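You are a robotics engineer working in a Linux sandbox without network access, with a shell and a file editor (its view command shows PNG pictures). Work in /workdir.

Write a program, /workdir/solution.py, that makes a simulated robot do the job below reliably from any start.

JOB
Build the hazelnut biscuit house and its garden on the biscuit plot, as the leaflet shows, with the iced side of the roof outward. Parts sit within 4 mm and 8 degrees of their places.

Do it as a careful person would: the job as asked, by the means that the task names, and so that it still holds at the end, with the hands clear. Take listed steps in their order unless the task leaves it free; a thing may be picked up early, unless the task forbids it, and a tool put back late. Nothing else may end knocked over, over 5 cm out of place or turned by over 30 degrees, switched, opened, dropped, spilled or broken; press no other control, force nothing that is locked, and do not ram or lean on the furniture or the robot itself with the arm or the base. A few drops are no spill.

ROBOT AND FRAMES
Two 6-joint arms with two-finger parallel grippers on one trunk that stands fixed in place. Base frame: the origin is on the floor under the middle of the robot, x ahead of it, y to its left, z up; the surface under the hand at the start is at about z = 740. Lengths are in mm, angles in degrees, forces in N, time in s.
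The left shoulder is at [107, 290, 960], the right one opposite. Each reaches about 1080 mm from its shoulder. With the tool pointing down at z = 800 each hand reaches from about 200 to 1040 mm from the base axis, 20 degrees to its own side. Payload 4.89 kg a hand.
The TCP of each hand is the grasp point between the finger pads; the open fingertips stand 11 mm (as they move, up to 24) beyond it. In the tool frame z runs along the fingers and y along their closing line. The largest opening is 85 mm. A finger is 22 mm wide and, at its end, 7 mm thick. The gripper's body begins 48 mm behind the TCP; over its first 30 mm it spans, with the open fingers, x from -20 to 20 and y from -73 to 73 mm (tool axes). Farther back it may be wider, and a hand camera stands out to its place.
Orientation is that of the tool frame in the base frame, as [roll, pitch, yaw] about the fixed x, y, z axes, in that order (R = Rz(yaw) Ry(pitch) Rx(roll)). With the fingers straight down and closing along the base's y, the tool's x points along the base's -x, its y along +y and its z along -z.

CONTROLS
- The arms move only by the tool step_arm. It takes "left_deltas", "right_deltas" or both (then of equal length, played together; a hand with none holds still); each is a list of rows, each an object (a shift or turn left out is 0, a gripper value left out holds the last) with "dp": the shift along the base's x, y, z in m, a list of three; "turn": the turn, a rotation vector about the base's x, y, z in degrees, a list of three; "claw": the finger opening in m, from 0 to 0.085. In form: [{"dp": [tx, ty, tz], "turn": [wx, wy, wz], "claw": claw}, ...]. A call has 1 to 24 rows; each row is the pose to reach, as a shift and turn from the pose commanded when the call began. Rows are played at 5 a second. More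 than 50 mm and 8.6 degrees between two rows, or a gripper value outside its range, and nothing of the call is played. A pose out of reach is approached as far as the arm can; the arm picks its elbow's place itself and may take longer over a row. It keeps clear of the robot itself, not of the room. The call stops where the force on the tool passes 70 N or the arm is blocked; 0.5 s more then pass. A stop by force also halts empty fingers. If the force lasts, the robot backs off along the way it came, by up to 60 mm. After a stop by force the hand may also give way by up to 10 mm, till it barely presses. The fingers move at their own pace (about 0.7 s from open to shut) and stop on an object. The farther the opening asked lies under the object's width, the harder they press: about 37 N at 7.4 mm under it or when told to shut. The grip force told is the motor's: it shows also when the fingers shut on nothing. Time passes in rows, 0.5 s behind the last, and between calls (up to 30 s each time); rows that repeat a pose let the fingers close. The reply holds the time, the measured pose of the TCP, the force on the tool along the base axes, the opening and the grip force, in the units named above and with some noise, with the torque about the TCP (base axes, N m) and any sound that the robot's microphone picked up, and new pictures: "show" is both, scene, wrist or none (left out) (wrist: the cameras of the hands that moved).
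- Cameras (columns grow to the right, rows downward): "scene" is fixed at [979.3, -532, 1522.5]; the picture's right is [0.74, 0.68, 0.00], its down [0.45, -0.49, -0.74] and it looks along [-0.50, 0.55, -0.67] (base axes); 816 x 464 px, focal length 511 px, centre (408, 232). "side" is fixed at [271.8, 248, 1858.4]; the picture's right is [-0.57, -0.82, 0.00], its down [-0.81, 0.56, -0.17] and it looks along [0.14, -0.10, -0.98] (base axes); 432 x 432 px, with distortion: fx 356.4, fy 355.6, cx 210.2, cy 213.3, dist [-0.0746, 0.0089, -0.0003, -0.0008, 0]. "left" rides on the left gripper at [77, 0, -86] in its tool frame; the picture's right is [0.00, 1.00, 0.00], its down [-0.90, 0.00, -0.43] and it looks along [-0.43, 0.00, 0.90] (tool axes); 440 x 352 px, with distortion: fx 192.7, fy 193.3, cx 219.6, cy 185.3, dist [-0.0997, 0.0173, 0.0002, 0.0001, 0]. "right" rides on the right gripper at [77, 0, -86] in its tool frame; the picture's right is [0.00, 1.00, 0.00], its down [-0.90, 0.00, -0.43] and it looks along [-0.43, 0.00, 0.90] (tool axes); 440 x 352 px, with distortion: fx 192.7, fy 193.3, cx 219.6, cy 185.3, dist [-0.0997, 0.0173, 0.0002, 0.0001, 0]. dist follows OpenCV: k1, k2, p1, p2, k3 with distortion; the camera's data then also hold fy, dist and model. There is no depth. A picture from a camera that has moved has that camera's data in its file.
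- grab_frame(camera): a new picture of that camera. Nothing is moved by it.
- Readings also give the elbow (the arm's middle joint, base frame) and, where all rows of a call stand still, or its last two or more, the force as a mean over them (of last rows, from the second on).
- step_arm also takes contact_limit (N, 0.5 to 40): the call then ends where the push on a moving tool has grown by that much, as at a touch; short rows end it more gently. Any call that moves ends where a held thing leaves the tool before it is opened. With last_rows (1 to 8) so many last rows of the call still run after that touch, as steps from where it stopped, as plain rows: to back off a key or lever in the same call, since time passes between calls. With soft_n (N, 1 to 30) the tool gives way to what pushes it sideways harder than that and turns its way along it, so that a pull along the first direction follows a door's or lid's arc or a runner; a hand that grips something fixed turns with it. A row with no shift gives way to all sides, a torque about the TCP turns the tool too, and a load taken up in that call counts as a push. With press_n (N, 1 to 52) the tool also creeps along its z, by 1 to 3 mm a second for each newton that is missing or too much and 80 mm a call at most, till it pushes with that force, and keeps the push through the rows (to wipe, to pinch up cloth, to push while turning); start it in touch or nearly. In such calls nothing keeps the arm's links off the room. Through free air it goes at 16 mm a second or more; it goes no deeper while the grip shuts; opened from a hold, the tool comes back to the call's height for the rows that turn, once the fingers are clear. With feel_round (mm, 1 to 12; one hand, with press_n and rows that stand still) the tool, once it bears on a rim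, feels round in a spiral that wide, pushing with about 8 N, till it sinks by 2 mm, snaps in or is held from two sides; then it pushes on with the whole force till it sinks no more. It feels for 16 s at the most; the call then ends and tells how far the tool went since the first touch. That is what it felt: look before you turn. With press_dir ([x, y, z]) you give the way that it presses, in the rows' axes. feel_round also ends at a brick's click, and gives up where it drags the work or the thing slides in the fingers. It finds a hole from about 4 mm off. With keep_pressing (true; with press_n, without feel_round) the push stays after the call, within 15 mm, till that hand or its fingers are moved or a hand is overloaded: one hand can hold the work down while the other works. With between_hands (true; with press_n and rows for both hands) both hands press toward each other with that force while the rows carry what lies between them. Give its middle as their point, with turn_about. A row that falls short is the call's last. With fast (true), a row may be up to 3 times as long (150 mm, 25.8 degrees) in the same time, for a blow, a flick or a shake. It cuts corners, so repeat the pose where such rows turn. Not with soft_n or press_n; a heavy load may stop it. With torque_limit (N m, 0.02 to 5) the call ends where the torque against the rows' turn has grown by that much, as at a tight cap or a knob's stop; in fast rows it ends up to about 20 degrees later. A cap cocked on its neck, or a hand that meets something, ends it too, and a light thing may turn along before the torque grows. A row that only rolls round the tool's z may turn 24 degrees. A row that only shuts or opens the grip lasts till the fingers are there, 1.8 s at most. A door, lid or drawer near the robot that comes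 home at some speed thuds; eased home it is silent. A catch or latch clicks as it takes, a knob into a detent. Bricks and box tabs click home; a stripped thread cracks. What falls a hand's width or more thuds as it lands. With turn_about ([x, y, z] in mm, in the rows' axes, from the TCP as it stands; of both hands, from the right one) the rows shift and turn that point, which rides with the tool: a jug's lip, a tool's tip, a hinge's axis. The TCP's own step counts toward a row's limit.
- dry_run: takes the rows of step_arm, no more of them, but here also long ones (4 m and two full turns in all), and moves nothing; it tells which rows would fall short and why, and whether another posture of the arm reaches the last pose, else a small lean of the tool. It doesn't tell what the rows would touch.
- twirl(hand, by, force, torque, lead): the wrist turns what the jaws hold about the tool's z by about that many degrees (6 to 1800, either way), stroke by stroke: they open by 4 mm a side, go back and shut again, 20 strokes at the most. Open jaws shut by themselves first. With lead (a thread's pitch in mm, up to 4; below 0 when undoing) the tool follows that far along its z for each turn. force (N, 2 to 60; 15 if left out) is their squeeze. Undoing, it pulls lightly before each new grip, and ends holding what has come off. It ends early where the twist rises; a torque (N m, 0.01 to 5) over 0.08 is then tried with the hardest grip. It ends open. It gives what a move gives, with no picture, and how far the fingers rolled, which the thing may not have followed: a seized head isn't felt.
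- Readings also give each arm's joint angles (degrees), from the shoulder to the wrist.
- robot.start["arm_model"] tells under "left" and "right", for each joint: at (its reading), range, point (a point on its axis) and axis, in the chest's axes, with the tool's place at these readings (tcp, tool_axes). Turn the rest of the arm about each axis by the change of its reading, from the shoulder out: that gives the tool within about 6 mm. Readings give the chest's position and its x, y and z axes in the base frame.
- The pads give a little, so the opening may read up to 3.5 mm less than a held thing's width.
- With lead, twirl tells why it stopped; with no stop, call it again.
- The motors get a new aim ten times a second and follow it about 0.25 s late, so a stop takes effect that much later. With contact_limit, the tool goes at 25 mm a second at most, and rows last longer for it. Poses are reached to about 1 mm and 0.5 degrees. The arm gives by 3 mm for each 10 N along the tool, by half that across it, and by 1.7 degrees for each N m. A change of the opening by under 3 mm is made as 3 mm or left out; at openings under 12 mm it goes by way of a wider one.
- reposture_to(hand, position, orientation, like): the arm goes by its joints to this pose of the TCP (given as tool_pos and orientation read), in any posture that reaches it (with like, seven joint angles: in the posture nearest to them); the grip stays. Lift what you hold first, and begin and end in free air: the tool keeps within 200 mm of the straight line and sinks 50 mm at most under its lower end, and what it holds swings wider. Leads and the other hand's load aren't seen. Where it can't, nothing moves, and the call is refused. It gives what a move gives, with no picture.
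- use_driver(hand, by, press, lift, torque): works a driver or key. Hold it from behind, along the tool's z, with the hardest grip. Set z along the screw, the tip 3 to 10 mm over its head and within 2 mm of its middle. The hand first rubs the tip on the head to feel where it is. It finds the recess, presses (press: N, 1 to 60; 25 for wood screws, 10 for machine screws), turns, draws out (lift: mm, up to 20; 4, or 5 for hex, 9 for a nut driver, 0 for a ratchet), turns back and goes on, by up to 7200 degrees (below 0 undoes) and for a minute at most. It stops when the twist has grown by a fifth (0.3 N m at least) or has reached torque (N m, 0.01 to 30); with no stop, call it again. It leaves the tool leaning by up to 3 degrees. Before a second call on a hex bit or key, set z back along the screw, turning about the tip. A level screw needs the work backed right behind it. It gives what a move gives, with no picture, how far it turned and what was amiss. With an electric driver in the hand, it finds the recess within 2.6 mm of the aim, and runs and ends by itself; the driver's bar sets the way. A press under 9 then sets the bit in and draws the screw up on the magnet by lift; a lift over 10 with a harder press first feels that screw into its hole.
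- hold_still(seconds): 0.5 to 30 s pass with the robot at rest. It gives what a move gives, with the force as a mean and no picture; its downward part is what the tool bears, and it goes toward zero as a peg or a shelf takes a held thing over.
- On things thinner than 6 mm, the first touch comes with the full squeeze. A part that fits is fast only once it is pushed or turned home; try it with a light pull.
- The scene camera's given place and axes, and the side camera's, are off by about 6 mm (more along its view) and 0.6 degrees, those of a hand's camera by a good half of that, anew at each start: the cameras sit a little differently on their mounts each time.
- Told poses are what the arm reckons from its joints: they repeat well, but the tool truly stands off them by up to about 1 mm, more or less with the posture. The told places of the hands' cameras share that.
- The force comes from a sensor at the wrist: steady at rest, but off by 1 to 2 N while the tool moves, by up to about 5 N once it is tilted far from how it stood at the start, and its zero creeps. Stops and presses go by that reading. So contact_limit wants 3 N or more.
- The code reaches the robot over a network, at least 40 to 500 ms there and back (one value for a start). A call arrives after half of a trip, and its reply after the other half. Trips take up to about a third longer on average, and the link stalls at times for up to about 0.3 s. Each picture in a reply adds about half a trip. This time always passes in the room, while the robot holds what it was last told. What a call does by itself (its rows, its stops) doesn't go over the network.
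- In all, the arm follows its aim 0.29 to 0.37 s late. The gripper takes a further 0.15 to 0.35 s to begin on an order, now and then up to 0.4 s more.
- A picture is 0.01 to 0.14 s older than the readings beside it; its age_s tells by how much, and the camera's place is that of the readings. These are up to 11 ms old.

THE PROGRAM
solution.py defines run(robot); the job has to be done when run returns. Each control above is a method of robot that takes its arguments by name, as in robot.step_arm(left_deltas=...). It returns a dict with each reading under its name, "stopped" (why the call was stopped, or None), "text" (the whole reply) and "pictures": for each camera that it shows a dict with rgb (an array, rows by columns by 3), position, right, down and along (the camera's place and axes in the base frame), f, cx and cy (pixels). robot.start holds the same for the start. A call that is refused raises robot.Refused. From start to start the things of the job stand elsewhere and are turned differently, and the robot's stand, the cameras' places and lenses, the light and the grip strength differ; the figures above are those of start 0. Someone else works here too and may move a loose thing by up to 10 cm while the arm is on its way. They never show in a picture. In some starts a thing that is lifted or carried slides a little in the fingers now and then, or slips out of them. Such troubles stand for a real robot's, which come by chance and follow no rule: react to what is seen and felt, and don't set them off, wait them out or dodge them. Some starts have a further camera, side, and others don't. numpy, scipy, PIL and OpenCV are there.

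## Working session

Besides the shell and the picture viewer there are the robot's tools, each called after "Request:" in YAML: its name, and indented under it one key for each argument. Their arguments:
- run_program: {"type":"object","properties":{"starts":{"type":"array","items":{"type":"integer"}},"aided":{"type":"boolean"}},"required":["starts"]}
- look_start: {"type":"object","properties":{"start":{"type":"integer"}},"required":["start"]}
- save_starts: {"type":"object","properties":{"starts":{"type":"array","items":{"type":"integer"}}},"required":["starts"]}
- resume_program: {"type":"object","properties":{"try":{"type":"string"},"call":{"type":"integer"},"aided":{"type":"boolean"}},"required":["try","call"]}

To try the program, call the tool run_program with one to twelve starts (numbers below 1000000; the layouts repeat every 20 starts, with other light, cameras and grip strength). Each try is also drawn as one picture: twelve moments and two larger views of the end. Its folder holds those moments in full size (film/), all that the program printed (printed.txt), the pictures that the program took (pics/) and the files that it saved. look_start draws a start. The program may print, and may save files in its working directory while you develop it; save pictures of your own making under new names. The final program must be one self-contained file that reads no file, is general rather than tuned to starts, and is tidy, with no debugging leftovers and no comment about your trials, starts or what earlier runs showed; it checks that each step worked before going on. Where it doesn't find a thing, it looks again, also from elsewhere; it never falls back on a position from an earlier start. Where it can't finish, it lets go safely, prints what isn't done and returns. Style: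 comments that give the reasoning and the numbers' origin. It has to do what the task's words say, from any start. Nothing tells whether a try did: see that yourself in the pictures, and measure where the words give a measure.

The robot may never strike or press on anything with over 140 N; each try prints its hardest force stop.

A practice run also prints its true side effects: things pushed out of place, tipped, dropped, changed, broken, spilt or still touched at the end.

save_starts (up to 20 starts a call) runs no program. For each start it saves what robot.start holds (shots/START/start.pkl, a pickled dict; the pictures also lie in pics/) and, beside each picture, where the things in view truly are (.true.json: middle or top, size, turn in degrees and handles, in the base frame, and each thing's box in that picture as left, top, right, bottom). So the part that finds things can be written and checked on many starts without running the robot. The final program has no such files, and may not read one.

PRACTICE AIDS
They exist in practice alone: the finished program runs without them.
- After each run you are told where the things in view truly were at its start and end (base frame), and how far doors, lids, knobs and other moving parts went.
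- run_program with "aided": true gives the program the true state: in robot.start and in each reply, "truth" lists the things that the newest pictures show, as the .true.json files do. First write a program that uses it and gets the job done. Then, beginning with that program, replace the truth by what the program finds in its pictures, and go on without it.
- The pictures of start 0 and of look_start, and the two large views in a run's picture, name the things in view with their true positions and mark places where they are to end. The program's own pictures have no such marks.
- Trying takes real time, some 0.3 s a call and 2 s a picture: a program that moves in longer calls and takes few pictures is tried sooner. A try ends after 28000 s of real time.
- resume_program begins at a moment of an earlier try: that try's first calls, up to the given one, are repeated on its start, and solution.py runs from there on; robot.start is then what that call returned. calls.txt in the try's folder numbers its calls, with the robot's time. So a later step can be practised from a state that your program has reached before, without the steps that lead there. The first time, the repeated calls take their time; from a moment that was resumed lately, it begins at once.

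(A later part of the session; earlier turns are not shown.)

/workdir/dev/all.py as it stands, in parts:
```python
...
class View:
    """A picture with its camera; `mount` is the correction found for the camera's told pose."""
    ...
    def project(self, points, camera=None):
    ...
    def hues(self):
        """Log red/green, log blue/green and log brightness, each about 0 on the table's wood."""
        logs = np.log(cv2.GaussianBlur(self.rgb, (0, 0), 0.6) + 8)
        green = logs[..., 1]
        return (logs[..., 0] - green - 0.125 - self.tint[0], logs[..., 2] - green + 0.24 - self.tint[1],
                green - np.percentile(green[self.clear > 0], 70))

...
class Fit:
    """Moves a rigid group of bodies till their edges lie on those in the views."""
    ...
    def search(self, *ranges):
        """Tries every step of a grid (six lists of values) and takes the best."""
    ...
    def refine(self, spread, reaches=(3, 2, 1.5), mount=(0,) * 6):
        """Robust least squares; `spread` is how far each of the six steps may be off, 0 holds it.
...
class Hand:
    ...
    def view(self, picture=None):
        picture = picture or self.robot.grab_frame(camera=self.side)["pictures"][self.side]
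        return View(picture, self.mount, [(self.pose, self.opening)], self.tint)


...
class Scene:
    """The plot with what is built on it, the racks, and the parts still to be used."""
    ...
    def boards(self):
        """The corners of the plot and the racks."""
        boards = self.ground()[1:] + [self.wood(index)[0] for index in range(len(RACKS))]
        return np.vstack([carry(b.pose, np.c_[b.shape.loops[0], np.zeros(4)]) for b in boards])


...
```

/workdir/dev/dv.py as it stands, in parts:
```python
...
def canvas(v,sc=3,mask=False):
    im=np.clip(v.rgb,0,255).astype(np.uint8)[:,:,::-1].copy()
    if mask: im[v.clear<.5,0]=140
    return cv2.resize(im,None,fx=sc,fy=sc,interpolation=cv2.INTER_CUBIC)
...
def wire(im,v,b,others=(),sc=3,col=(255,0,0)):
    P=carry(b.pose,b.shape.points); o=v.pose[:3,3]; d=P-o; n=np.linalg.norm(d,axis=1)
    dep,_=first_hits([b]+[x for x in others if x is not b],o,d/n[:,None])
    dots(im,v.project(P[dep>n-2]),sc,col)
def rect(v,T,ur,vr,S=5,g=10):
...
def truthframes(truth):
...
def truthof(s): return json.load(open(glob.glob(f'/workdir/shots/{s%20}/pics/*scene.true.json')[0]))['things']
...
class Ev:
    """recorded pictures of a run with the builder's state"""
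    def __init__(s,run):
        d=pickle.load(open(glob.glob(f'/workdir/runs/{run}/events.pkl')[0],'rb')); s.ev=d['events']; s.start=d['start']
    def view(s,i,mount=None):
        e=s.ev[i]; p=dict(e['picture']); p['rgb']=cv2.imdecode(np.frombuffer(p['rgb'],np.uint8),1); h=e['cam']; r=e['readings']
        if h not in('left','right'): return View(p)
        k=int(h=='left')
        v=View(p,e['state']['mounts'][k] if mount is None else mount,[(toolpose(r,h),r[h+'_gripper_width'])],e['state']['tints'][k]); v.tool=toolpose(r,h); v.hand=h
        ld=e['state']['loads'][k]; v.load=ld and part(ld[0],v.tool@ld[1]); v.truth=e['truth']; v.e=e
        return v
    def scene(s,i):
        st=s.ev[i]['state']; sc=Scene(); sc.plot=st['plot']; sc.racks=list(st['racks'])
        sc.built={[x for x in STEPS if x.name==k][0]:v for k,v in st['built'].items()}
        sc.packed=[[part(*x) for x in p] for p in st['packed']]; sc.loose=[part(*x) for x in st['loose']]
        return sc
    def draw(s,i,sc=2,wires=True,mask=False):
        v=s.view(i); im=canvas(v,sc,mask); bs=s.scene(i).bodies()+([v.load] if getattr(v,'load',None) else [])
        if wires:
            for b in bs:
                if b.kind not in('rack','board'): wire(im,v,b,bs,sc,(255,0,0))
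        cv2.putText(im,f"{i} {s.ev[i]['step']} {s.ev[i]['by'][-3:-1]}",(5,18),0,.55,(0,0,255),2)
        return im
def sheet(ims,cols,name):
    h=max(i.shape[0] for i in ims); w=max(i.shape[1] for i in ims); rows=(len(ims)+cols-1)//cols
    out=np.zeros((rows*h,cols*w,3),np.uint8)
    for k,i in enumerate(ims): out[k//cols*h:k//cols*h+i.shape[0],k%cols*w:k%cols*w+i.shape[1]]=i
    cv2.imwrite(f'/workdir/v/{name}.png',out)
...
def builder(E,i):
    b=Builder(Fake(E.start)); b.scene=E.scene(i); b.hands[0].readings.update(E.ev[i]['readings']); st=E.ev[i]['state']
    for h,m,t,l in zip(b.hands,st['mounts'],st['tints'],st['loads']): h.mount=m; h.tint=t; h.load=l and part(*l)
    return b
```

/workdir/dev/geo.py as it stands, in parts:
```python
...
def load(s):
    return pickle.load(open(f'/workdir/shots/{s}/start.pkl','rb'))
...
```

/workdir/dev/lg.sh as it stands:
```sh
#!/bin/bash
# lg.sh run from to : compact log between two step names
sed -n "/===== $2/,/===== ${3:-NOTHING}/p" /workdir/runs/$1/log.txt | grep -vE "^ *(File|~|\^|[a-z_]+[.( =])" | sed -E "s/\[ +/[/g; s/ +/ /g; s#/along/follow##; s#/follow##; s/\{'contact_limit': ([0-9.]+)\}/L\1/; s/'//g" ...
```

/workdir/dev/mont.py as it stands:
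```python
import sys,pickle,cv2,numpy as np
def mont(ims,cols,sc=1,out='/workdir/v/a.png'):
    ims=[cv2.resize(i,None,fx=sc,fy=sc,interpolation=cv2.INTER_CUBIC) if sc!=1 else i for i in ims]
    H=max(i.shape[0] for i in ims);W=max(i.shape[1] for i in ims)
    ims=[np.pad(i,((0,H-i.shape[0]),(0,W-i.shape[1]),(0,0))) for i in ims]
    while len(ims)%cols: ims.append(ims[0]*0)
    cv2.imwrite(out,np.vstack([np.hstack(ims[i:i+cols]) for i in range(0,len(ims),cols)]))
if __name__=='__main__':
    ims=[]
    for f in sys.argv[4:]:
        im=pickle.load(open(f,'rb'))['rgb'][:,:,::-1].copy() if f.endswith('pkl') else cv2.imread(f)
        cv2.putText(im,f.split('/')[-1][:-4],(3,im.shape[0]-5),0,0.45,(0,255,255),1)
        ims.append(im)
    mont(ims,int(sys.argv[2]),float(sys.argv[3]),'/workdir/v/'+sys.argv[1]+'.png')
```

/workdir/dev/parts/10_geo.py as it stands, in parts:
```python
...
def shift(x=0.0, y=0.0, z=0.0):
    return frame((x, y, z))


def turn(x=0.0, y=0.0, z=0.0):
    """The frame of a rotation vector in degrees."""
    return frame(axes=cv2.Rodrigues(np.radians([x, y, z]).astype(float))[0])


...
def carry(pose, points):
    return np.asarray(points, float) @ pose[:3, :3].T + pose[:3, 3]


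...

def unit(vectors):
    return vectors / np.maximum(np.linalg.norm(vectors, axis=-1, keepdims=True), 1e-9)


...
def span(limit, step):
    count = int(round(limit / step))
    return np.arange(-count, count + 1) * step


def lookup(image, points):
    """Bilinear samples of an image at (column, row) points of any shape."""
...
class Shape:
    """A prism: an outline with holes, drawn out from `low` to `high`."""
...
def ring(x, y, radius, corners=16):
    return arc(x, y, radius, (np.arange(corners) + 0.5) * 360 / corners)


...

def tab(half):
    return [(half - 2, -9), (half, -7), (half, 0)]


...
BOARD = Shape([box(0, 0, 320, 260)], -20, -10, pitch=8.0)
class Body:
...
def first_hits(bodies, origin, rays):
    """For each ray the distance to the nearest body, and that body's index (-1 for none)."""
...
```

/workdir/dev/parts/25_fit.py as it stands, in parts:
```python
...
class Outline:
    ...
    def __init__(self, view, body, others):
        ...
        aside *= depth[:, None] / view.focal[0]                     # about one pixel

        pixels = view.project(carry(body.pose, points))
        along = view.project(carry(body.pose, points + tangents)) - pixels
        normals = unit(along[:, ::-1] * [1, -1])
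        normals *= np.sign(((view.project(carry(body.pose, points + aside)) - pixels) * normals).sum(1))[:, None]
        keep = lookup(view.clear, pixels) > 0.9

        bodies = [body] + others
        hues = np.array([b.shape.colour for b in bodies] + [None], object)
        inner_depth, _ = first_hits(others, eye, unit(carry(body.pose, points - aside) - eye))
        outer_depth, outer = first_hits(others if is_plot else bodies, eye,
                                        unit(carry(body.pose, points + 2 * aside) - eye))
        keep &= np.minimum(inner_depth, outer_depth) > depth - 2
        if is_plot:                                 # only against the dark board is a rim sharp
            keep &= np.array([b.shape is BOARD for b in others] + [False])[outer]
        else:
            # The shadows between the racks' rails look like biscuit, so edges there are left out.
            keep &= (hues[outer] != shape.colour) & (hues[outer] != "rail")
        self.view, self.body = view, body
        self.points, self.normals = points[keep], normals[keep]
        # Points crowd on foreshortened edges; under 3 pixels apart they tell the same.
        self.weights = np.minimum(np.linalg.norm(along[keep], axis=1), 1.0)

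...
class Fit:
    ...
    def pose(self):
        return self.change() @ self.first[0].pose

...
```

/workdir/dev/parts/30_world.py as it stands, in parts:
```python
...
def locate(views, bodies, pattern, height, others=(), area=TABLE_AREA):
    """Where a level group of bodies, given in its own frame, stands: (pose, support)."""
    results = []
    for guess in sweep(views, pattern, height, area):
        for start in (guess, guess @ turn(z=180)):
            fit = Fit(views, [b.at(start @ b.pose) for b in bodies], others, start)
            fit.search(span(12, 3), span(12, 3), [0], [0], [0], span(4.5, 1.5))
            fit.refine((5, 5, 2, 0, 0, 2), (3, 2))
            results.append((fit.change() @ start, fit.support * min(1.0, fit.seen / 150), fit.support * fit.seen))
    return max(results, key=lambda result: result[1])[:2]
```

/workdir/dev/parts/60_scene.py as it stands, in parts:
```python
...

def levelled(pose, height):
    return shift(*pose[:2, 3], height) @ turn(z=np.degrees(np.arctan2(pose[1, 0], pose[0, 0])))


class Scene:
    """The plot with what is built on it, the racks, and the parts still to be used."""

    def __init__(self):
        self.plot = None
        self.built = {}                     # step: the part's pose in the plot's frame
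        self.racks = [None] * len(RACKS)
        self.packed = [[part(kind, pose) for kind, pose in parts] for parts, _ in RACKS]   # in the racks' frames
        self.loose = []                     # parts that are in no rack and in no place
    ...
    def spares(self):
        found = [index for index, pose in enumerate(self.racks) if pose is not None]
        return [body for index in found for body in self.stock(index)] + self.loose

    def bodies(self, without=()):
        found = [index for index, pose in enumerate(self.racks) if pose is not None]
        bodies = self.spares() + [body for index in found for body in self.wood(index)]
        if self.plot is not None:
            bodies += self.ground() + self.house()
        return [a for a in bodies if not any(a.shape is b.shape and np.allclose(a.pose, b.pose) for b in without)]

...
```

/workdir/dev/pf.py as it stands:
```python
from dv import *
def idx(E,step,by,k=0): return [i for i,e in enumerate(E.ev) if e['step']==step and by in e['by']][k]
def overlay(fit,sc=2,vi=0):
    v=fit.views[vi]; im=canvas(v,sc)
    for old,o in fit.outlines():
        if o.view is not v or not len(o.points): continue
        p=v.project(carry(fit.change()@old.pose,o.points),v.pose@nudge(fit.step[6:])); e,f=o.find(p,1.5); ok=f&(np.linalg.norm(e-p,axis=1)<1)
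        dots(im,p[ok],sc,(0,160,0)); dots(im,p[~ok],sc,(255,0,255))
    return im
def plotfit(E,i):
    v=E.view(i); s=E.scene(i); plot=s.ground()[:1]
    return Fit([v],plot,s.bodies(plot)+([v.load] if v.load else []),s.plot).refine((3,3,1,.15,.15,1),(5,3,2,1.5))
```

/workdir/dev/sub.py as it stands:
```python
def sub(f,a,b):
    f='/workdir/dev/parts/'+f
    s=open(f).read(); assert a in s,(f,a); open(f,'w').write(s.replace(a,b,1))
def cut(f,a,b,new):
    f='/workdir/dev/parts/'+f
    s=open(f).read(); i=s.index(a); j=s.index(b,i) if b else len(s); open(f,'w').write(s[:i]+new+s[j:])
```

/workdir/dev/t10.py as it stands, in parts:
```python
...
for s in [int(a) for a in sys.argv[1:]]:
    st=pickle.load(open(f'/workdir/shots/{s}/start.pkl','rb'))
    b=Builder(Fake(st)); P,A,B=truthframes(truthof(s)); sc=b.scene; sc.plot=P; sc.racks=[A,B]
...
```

```bash
cd /workdir/dev; python3 - <<'E'
from sub import *
sub('25_fit.py','''        bodies = [body] + others
        hues''','''        bodies = [Body("board", BOARD, body.pose) if is_plot else body] + others
        hues''')
sub('25_fit.py','''first_hits(others if is_plot else bodies, eye,
                                        unit(''','''first_hits(bodies, eye, unit(''')
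sub('25_fit.py','''[b.shape is BOARD for b in others]''','''[b.shape is BOARD for b in bodies]''')
sub('30_world.py','''    return max(results, key=lambda result: result[1])[:2]''','''    pose, support = max(results, key=lambda result: result[1])
    return levelled(pose, height), support''')
sub('30_world.py',''', fit.support * fit.seen))''','))')
cut('60_scene.py','def levelled','class Scene','')
sub('10_geo.py','def unit(','''def levelled(pose, height):
    return shift(*pose[:2, 3], height) @ turn(z=np.degrees(np.arctan2(pose[1, 0], pose[0, 0])))


def unit(''')
E
cat > t.py <<'E'
from pf import *
E=Ev('017_start9'); ims=[]
def crop(im,v,c,sc,r=60):
    u=(v.project(c)*sc).astype(int); im=cv2.copyMakeBorder(im,*[r*sc]*4,0); return im[u[1]:u[1]+2*r*sc,u[0]:u[0]+2*r*sc]
for by,k in (('pick',0),('pick',1),('sight_plot',0),('watch',0)):
    i=idx(E,'left gate post',by,k); v=E.view(i); b=builder(E,i)
    body=b.hands[1].held if by!='pick' else [x for x in b.scene.spares() if x.kind=='post'][1]
    for w in (0,1):
        im=canvas(v,4)
        if w: wire(im,v,body,b.scene.bodies([body])+(b.hands[1].bodies()[1:] if by=='watch' else []),4)
        ims.append(crop(im,v,body.centre,4,40))
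sheet(ims[::2]+ims[1::2],4,'a')
E
python3 t.py; ./lg.sh 017_start9 "left gate" | grep -v "travel\|picture\|fit" | cut -c1-150;  ./lg.sh 017_start3 "right roof" "ridge" | grep "bring\|feel"
```

```text
 663.3 ===== left gate post
 675.3 #363 l pick/feel 11 dp [9.48 0.23 -41.54] L5 -> [416.1 315.6 792.9] [180. 12. 179.6] F [-0.2 0.3 0.1] w 25.5 0.0 
 678.2 #364 l grip/fingers 2 dp [0. 0. 0.] -> [416.1 315.6 792.8] [180. 12. 179.6] F [-0.3 0.4 -0.2] w 12.0 6.5 
 679.9 #365 l straight 3 dp [0. 0. 22.] -> [416. 315.6 815.1] [180. 12. 179.6] F [-0.1 0.8 -0.6] w 12.0 5.6 
 681.1 #366 l bring 20 dp [-22.55 -358.17 5.71] -> [393.7 -42.8 820.7] [180. 12. 179.6] F [-0.2 0.6 -0.1] w 12.0 6.5 
 686.1 #368 l insert/feel 14 dp [-1.2 -0.41 -25.89] L4.0 -> [393.1 -43. 802.2] [-179.9 12. -179.9] F [0. -0.1 -0.3] w 12.0 6.2 stopped in row 12 (left
 689.3 #369 r watch 22 dp [-156.56 352.98 -187.19] -> [193.2 -77. 912.6] [122. 0.3 89.8] F [-1. -0.6 1.1] w 85.2 0.0 
 695.2 #371 l straight 2 dp [0. 0. 3.] -> [392.3 -43.1 805.5] [-180. 12. -179.9] F [-0.4 0.2 -0.2] w 12.0 5.9 
 696.5 #372 l insert/feel 14 dp [-0.08 -0.11 -17.53] L4.0 -> [392. -42.8 803.8] [-179.8 22.9 179.7] F [-0.4 1.2 -0.4] w 12.0 5.1 stopped in row 7 (lef
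 698.5 !!!!! TROUBLE the held part is not clearly seen
 698.5 Traceback (most recent call last):
 try: _run(Proxy(robot))
<run_path>.Trouble: the held part is not clearly seen

 366.5 #159 r pick/feel 7 dp [0.46 -0.05 -24.06] L5 -> [471.7 -394.2 852.4] [180. -0.2 97.3] F [0.5 -0.4 0.6] w 20.7 0.0 
 372.6 #162 r bring 17 dp [54.77 300.21 40.34] -> [526.6 -94.3 914.8] [-145.7 0.5 172.3] F [0.7 0.4 -1. ] w 6.8 5.2 
 377.4 #164 r insert/feel 13 dp [3.45 16.1 -16.52] L4.0 -> [530.2 -79.6 899.8] [-145.1 -0.2 172.3] F [0.3 -1.1 1.5] w 8.2 8.4 stopped in row 13 (right hand): the force on the tool changed by
```

View /workdir/v/a.png

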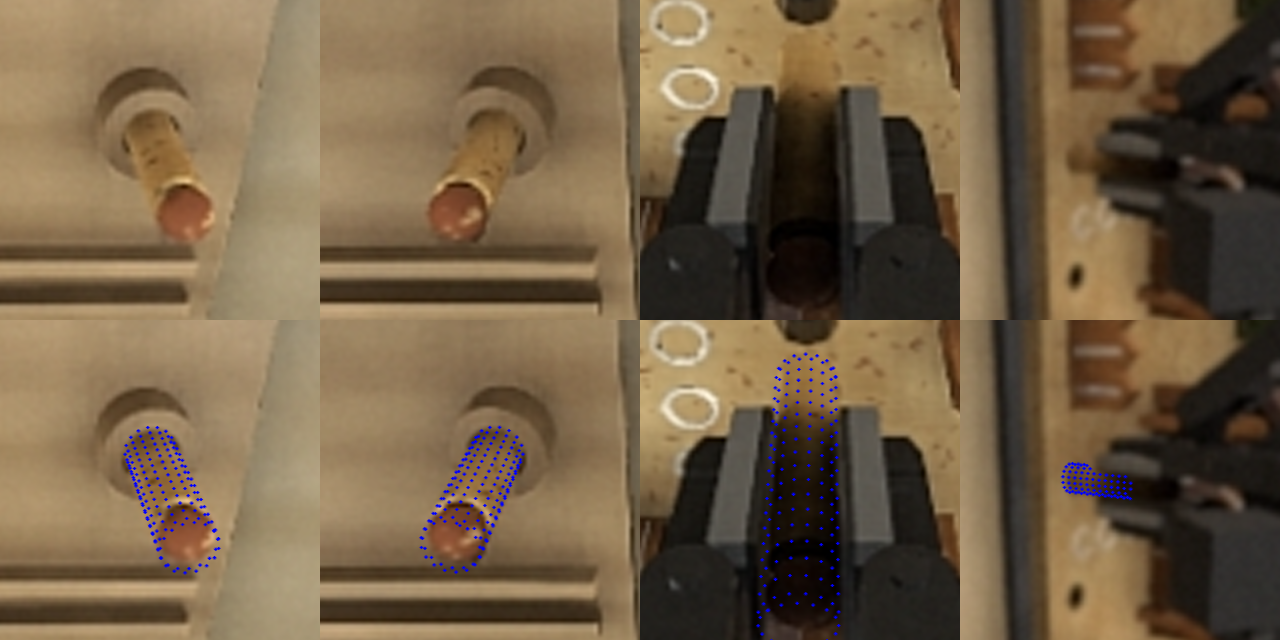

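```bash
cd /workdir/dev; python3 - <<'E'
from sub import *
sub('10_geo.py','''def tab(half):''','''def ball(radius, colour):
    """A sphere's edge points, about a prism that it encloses."""
    shape = Shape([ring(0, 0, 0.7 * radius)], -0.7 * radius, 0.7 * radius, colour)
    normals, others = unit(np.random.default_rng(0).normal(size=(2, 160, 3)))
    shape.points, shape.tangents = radius * normals, unit(np.cross(normals, others))
    aside = 0.25 * np.cross(shape.tangents, normals)
    shape.normals_a, shape.normals_b = unit(normals + aside), unit(normals - aside)
    return shape


def tab(half):''')
E
cat > t.py <<'E'
from pf import *
E=Ev('017_start9'); i=idx(E,'left gate post','pick',0); vs=[E.view(i),E.view(i+1)]; s=E.scene(i)
for body in [x for x in s.spares() if x.kind=='post']:
  for col in ('dark','orange'):
    for r in (5,5.5,6,6.5):
        f=Fit(vs,[Body('nut',ball(r,col),body.pose@shift(z=41))]).search(span(4,1),span(4,1),span(4,1),[0],[0],[0]).refine((2,2,2,0,0,0))
        print(col,r,f.step[:3],'%.2f %.0f'%(f.support,f.seen),f.miss.mean().round(2))
  for r in (5,5.5,6):
    f=Fit(vs,[Body('stick',Shape([ring(0,0,r)],3,34,'golden'),body.pose)]).search(span(4,1),span(4,1),[0],[0],[0],[0]).refine((2,2,0,0,0,0))
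    print('stick',r,f.step[:3],'%.2f %.0f'%(f.support,f.seen),f.miss.mean().round(2))
v=vs[0]; p=v.project(carry(body.pose,(0,0,42))); print([lookup(h,p[None]) for h in v.hues()])
print([t for t in E.ev[i]['truth'] if 'post' in t['name']])
E
python3 t.py
```

```text
dark 5 [-1.  2.  0.] 0.00 48 nan
dark 5.5 [ 0. -1.  4.] 0.00 51 nan
dark 6 [0. 0. 2.] 0.00 48 nan
dark 6.5 [0. 0. 1.] 0.00 48 nan
orange 5 [-0.91  0.92 -0.58] 0.67 48 -0.41
orange 5.5 [-0.38  0.29 -0.89] 0.94 48 -0.38
orange 6 [-0.41 -0.25 -0.45] 0.92 48 0.34
orange 6.5 [ 0.24  0.75 -1.29] 0.60 47 0.45
stick 5 [ 1.31 -0.72  0.  ] 0.60 50 -0.38
stick 5.5 [ 1.13 -0.35  0.  ] 0.68 50 -0.22
stick 6 [ 0.35 -0.19  0.  ] 0.67 50 -0.27
dark 5 [ 1.61 -0.3   3.88] 0.04 45 -0.02
dark 5.5 [-1.26  3.66 -1.27] 0.06 43 0.33
dark 6 [-1.5   3.31 -2.26] 0.07 44 0.09
dark 6.5 [-0.15  0.49  0.75] 0.08 45 0.01
orange 5 [-0.51 -0.66 -1.86] 0.73 43 -0.25
orange 5.5 [-0.37 -0.13 -0.89] 0.78 43 -0.34
orange 6 [-0.33  0.03 -0.07] 0.94 43 0.06
orange 6.5 [ 0.34  0.75 -0.88] 0.75 43 0.13
stick 5 [ 0.02 -1.3   0.  ] 0.69 54 -0.33
stick 5.5 [-0.34 -0.67  0.  ] 0.63 55 -0.42
stick 6 [-0.38 -0.22  0.  ] 0.76 55 -0.05
[array([0.37], dtype=float32), array([-0.16], dtype=float32), array([-0.53], dtype=float32)]
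[{'name': 'gate post', 'centre': [421.0, 315.0, 776.0], 'size': [12.0, 12.0, 56.0], 'yaw': -90.0, 'tilt': 0, 'foot_top_z': [748.0, 804.0]}, {'name': 'gate post', 'centre': [370.0, 315.0, 776.0], 'size': [12.0, 12.0, 56.0], 'yaw': -90.0, 'tilt': 0, 'foot_top_z': [748.0, 804.0]}]/workdir/dev/t.py:7: RuntimeWarning: Mean of empty slice.
  print(col,r,f.step[:3],'%.2f %.0f'%(f.support,f.seen),f.miss.mean().round(2))
numpy/_core/_methods.py:144: RuntimeWarning: invalid value encountered in scalar divide
  ret = ret.dtype.type(ret / rcount)
```

```bash
cd /workdir/dev; cat > t.py <<'E'
from dv import *
ims=[]
for s in range(0,20,2):
    st=pickle.load(open(f'/workdir/shots/{s}/start.pkl','rb'))
    v=View(st['pictures']['scene'])
    im=rect(v,shift(0,0,740)@turn(z=90)@shift(0,0,0),(-750,750),(-1150,-200),S=0.2,g=0)
    P,A,B=truthframes(truthof(s)); sc=Scene(); sc.plot=P; sc.racks=[A,B]
    c=sc.boards(); xf=c[:,0].max()
    for k in range(3): cv2.polylines(im,[np.int32([((p[1]+750)*.2,(p[0]-200)*.2) for p in c[4*k:4*k+4]])],True,(255,0,0))
    cv2.putText(im,'%d %d %d'%(s,c[:4,0].max(),xf),(2,12),0,.45,(0,0,255))
    ims.append(im)
sheet(ims,4,'a')
E
python3 t.py
```

```text
(no output)
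```

View /workdir/v/a.png

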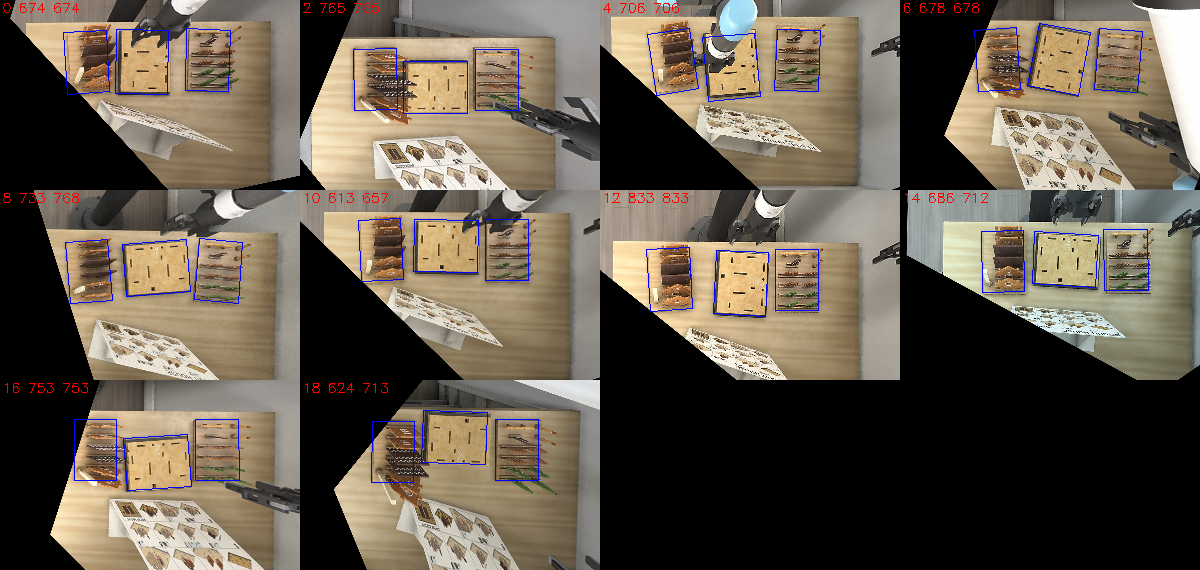

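```bash
cd /workdir; ls; ls dev dev/parts; wc -l dev/parts/*; cat dev/mk.sh; cat dev/wrap.py
```

```text
__pycache__
dev
pics
runs
shots
solution.py
start0
v
dev:
AB1.pkl
all.py
ba.py
cal.py
col.pkl
dv.py
geo.py
lay.py
leaf.py
lg.sh
lib.py
m1.pkl
mk.sh
mm.pkl
mont.py
ortho.py
parts
pf.py
q1.pkl
rect.py
show.py
sm.py
sub.py
t.py
t1.py
t10.py
t2.py
t3.py
t4.py
t5.py
t6.py
t7.py
t8.py
t9.py
wrap.py

dev/parts:
10_geo.py
20_see.py
25_fit.py
30_world.py
40_arm.py
50_plan.py
60_scene.py
70_move.py
75_look.py
80_build.py
  255 dev/parts/10_geo.py
  106 dev/parts/20_see.py
  153 dev/parts/25_fit.py
  114 dev/parts/30_world.py
  205 dev/parts/40_arm.py
  209 dev/parts/50_plan.py
   88 dev/parts/60_scene.py
   42 dev/parts/70_move.py
  123 dev/parts/75_look.py
  134 dev/parts/80_build.py
 1429 total
#!/bin/bash
# mk.sh dev : program + logging wrapper ; mk.sh : the program alone
cd /workdir/dev
if [ "$1" = dev ]; then cat parts/*.py wrap.py > ../solution.py; else cat parts/*.py > ../solution.py; fi
python3 -m py_compile ../solution.py && wc -l ../solution.py
# development wrapper: logging and recording around the real program
import sys, pickle, traceback, time, os
np.set_printoptions(precision=2, suppress=True, linewidth=200)
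LOG=open('log.txt','w'); EVENTS=[]; STATE={}
def log(*a):
    b=STATE.get('b'); print('%7.1f'%(b.hands[0].readings['clock'] if b else 0),*a,file=LOG); LOG.flush()
def snapshot(b):
    s=b.scene
    return dict(plot=s.plot,built={k.name:v for k,v in s.built.items()},racks=list(s.racks),packed=[[(x.kind,x.pose) for x in p] for p in s.packed],
                loose=[(x.kind,x.pose) for x in s.loose],mounts=[h.mount for h in b.hands],tints=[h.tint for h in b.hands],loads=[h.load and (h.load.kind,h.load.pose) for h in b.hands])
def callers(n=4):
    return [f.name for f in traceback.extract_stack()[:-2] if f.name not in ('wrapped','<listcomp>','<genexpr>')][-n:]
class Proxy:
    def __init__(s,r): s.r=r; s.start=r.start; s.Refused=r.Refused; s.n=0
    def __getattr__(s,name):
        def wrapped(**kw):
            rep=getattr(s.r,name)(**kw); s.n+=1
            if name=='step_arm':
                side='left' if 'left_deltas' in kw else 'right'; rows=kw[side+'_deltas']
                log('   #%d'%s.n,side[0],'/'.join(callers(3)),len(rows),'dp',np.array(rows[-1]['dp'])*1000,{k:v for k,v in kw.items() if 'deltas' not in k} or '','->',np.array(rep[side+'_tool_pos']),np.array(rep[side+'_orientation']),'F',np.array(rep[side+'_force']),'w',rep[side+'_gripper_width'],rep[side+'_gripper_force'],rep['stopped'] or '', [l for l in rep['text'].split('\n') if 'sound' in l or 'heard' in l] or '')
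            if rep.get('pictures'):
                b=STATE['b']
                for cam,p in rep['pictures'].items():
                    q=dict(p); q['rgb']=cv2.imencode('.png',np.asarray(p['rgb'],np.uint8))[1].tobytes()
                    EVENTS.append(dict(call=s.n,cam=cam,picture=q,readings={k:v for k,v in b.hands[0].readings.items() if k not in('pictures','arm_model','text','truth')},truth=rep.get('truth'),state=snapshot(b),by=callers(),step=STATE.get('step')))
                    STATE['truth']=rep.get('truth')
                    log('   #%d'%s.n,'picture',len(EVENTS)-1,cam,'/'.join(callers()))
            return rep
        return wrapped
def patch(cls,name,after=None,before=None):
    old=getattr(cls,name)
    def wrapped(self,*a,**k):
        if before: before(self,*a,**k)
        r=old(self,*a,**k)
        if after: after(r,self,*a,**k)
        return r
    setattr(cls,name,wrapped)
patch(Arms,'__init__',after=lambda r,b,*a:STATE.update(b=b))
patch(Builder,'build',before=lambda b,step,*a:(STATE.update(step=step.name),log('=====',step.name)))
patch(Fit,'refine',after=lambda r,f,*a,**k:log('  fit',callers(3),f.first[0].kind,len(f.first),'step',f.step[:6],f.step[6:] if f.step[6:].any() else '','sup %.2f seen %.0f'%(f.support,f.seen)) if 'locate' not in callers(3) else None)
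patch(Trouble,'__init__',before=lambda t,*a:log('!!!!! TROUBLE',*a))
_icing=icing
def icing(*a):
    r=_icing(*a); log('  icing',r); return r
if os.path.exists('/workdir/dev/extra.py'): exec(open('/workdir/dev/extra.py').read())
_run=run
def run(robot):
    try: _run(Proxy(robot))
    except BaseException:
        log(traceback.format_exc()); print('EXC at',STATE.get('step'),traceback.format_exc()[-500:])
    finally:
        pickle.dump(dict(events=EVENTS,start={k:v for k,v in robot.start.items() if k!='pictures'}),open('events.pkl','wb'))
```

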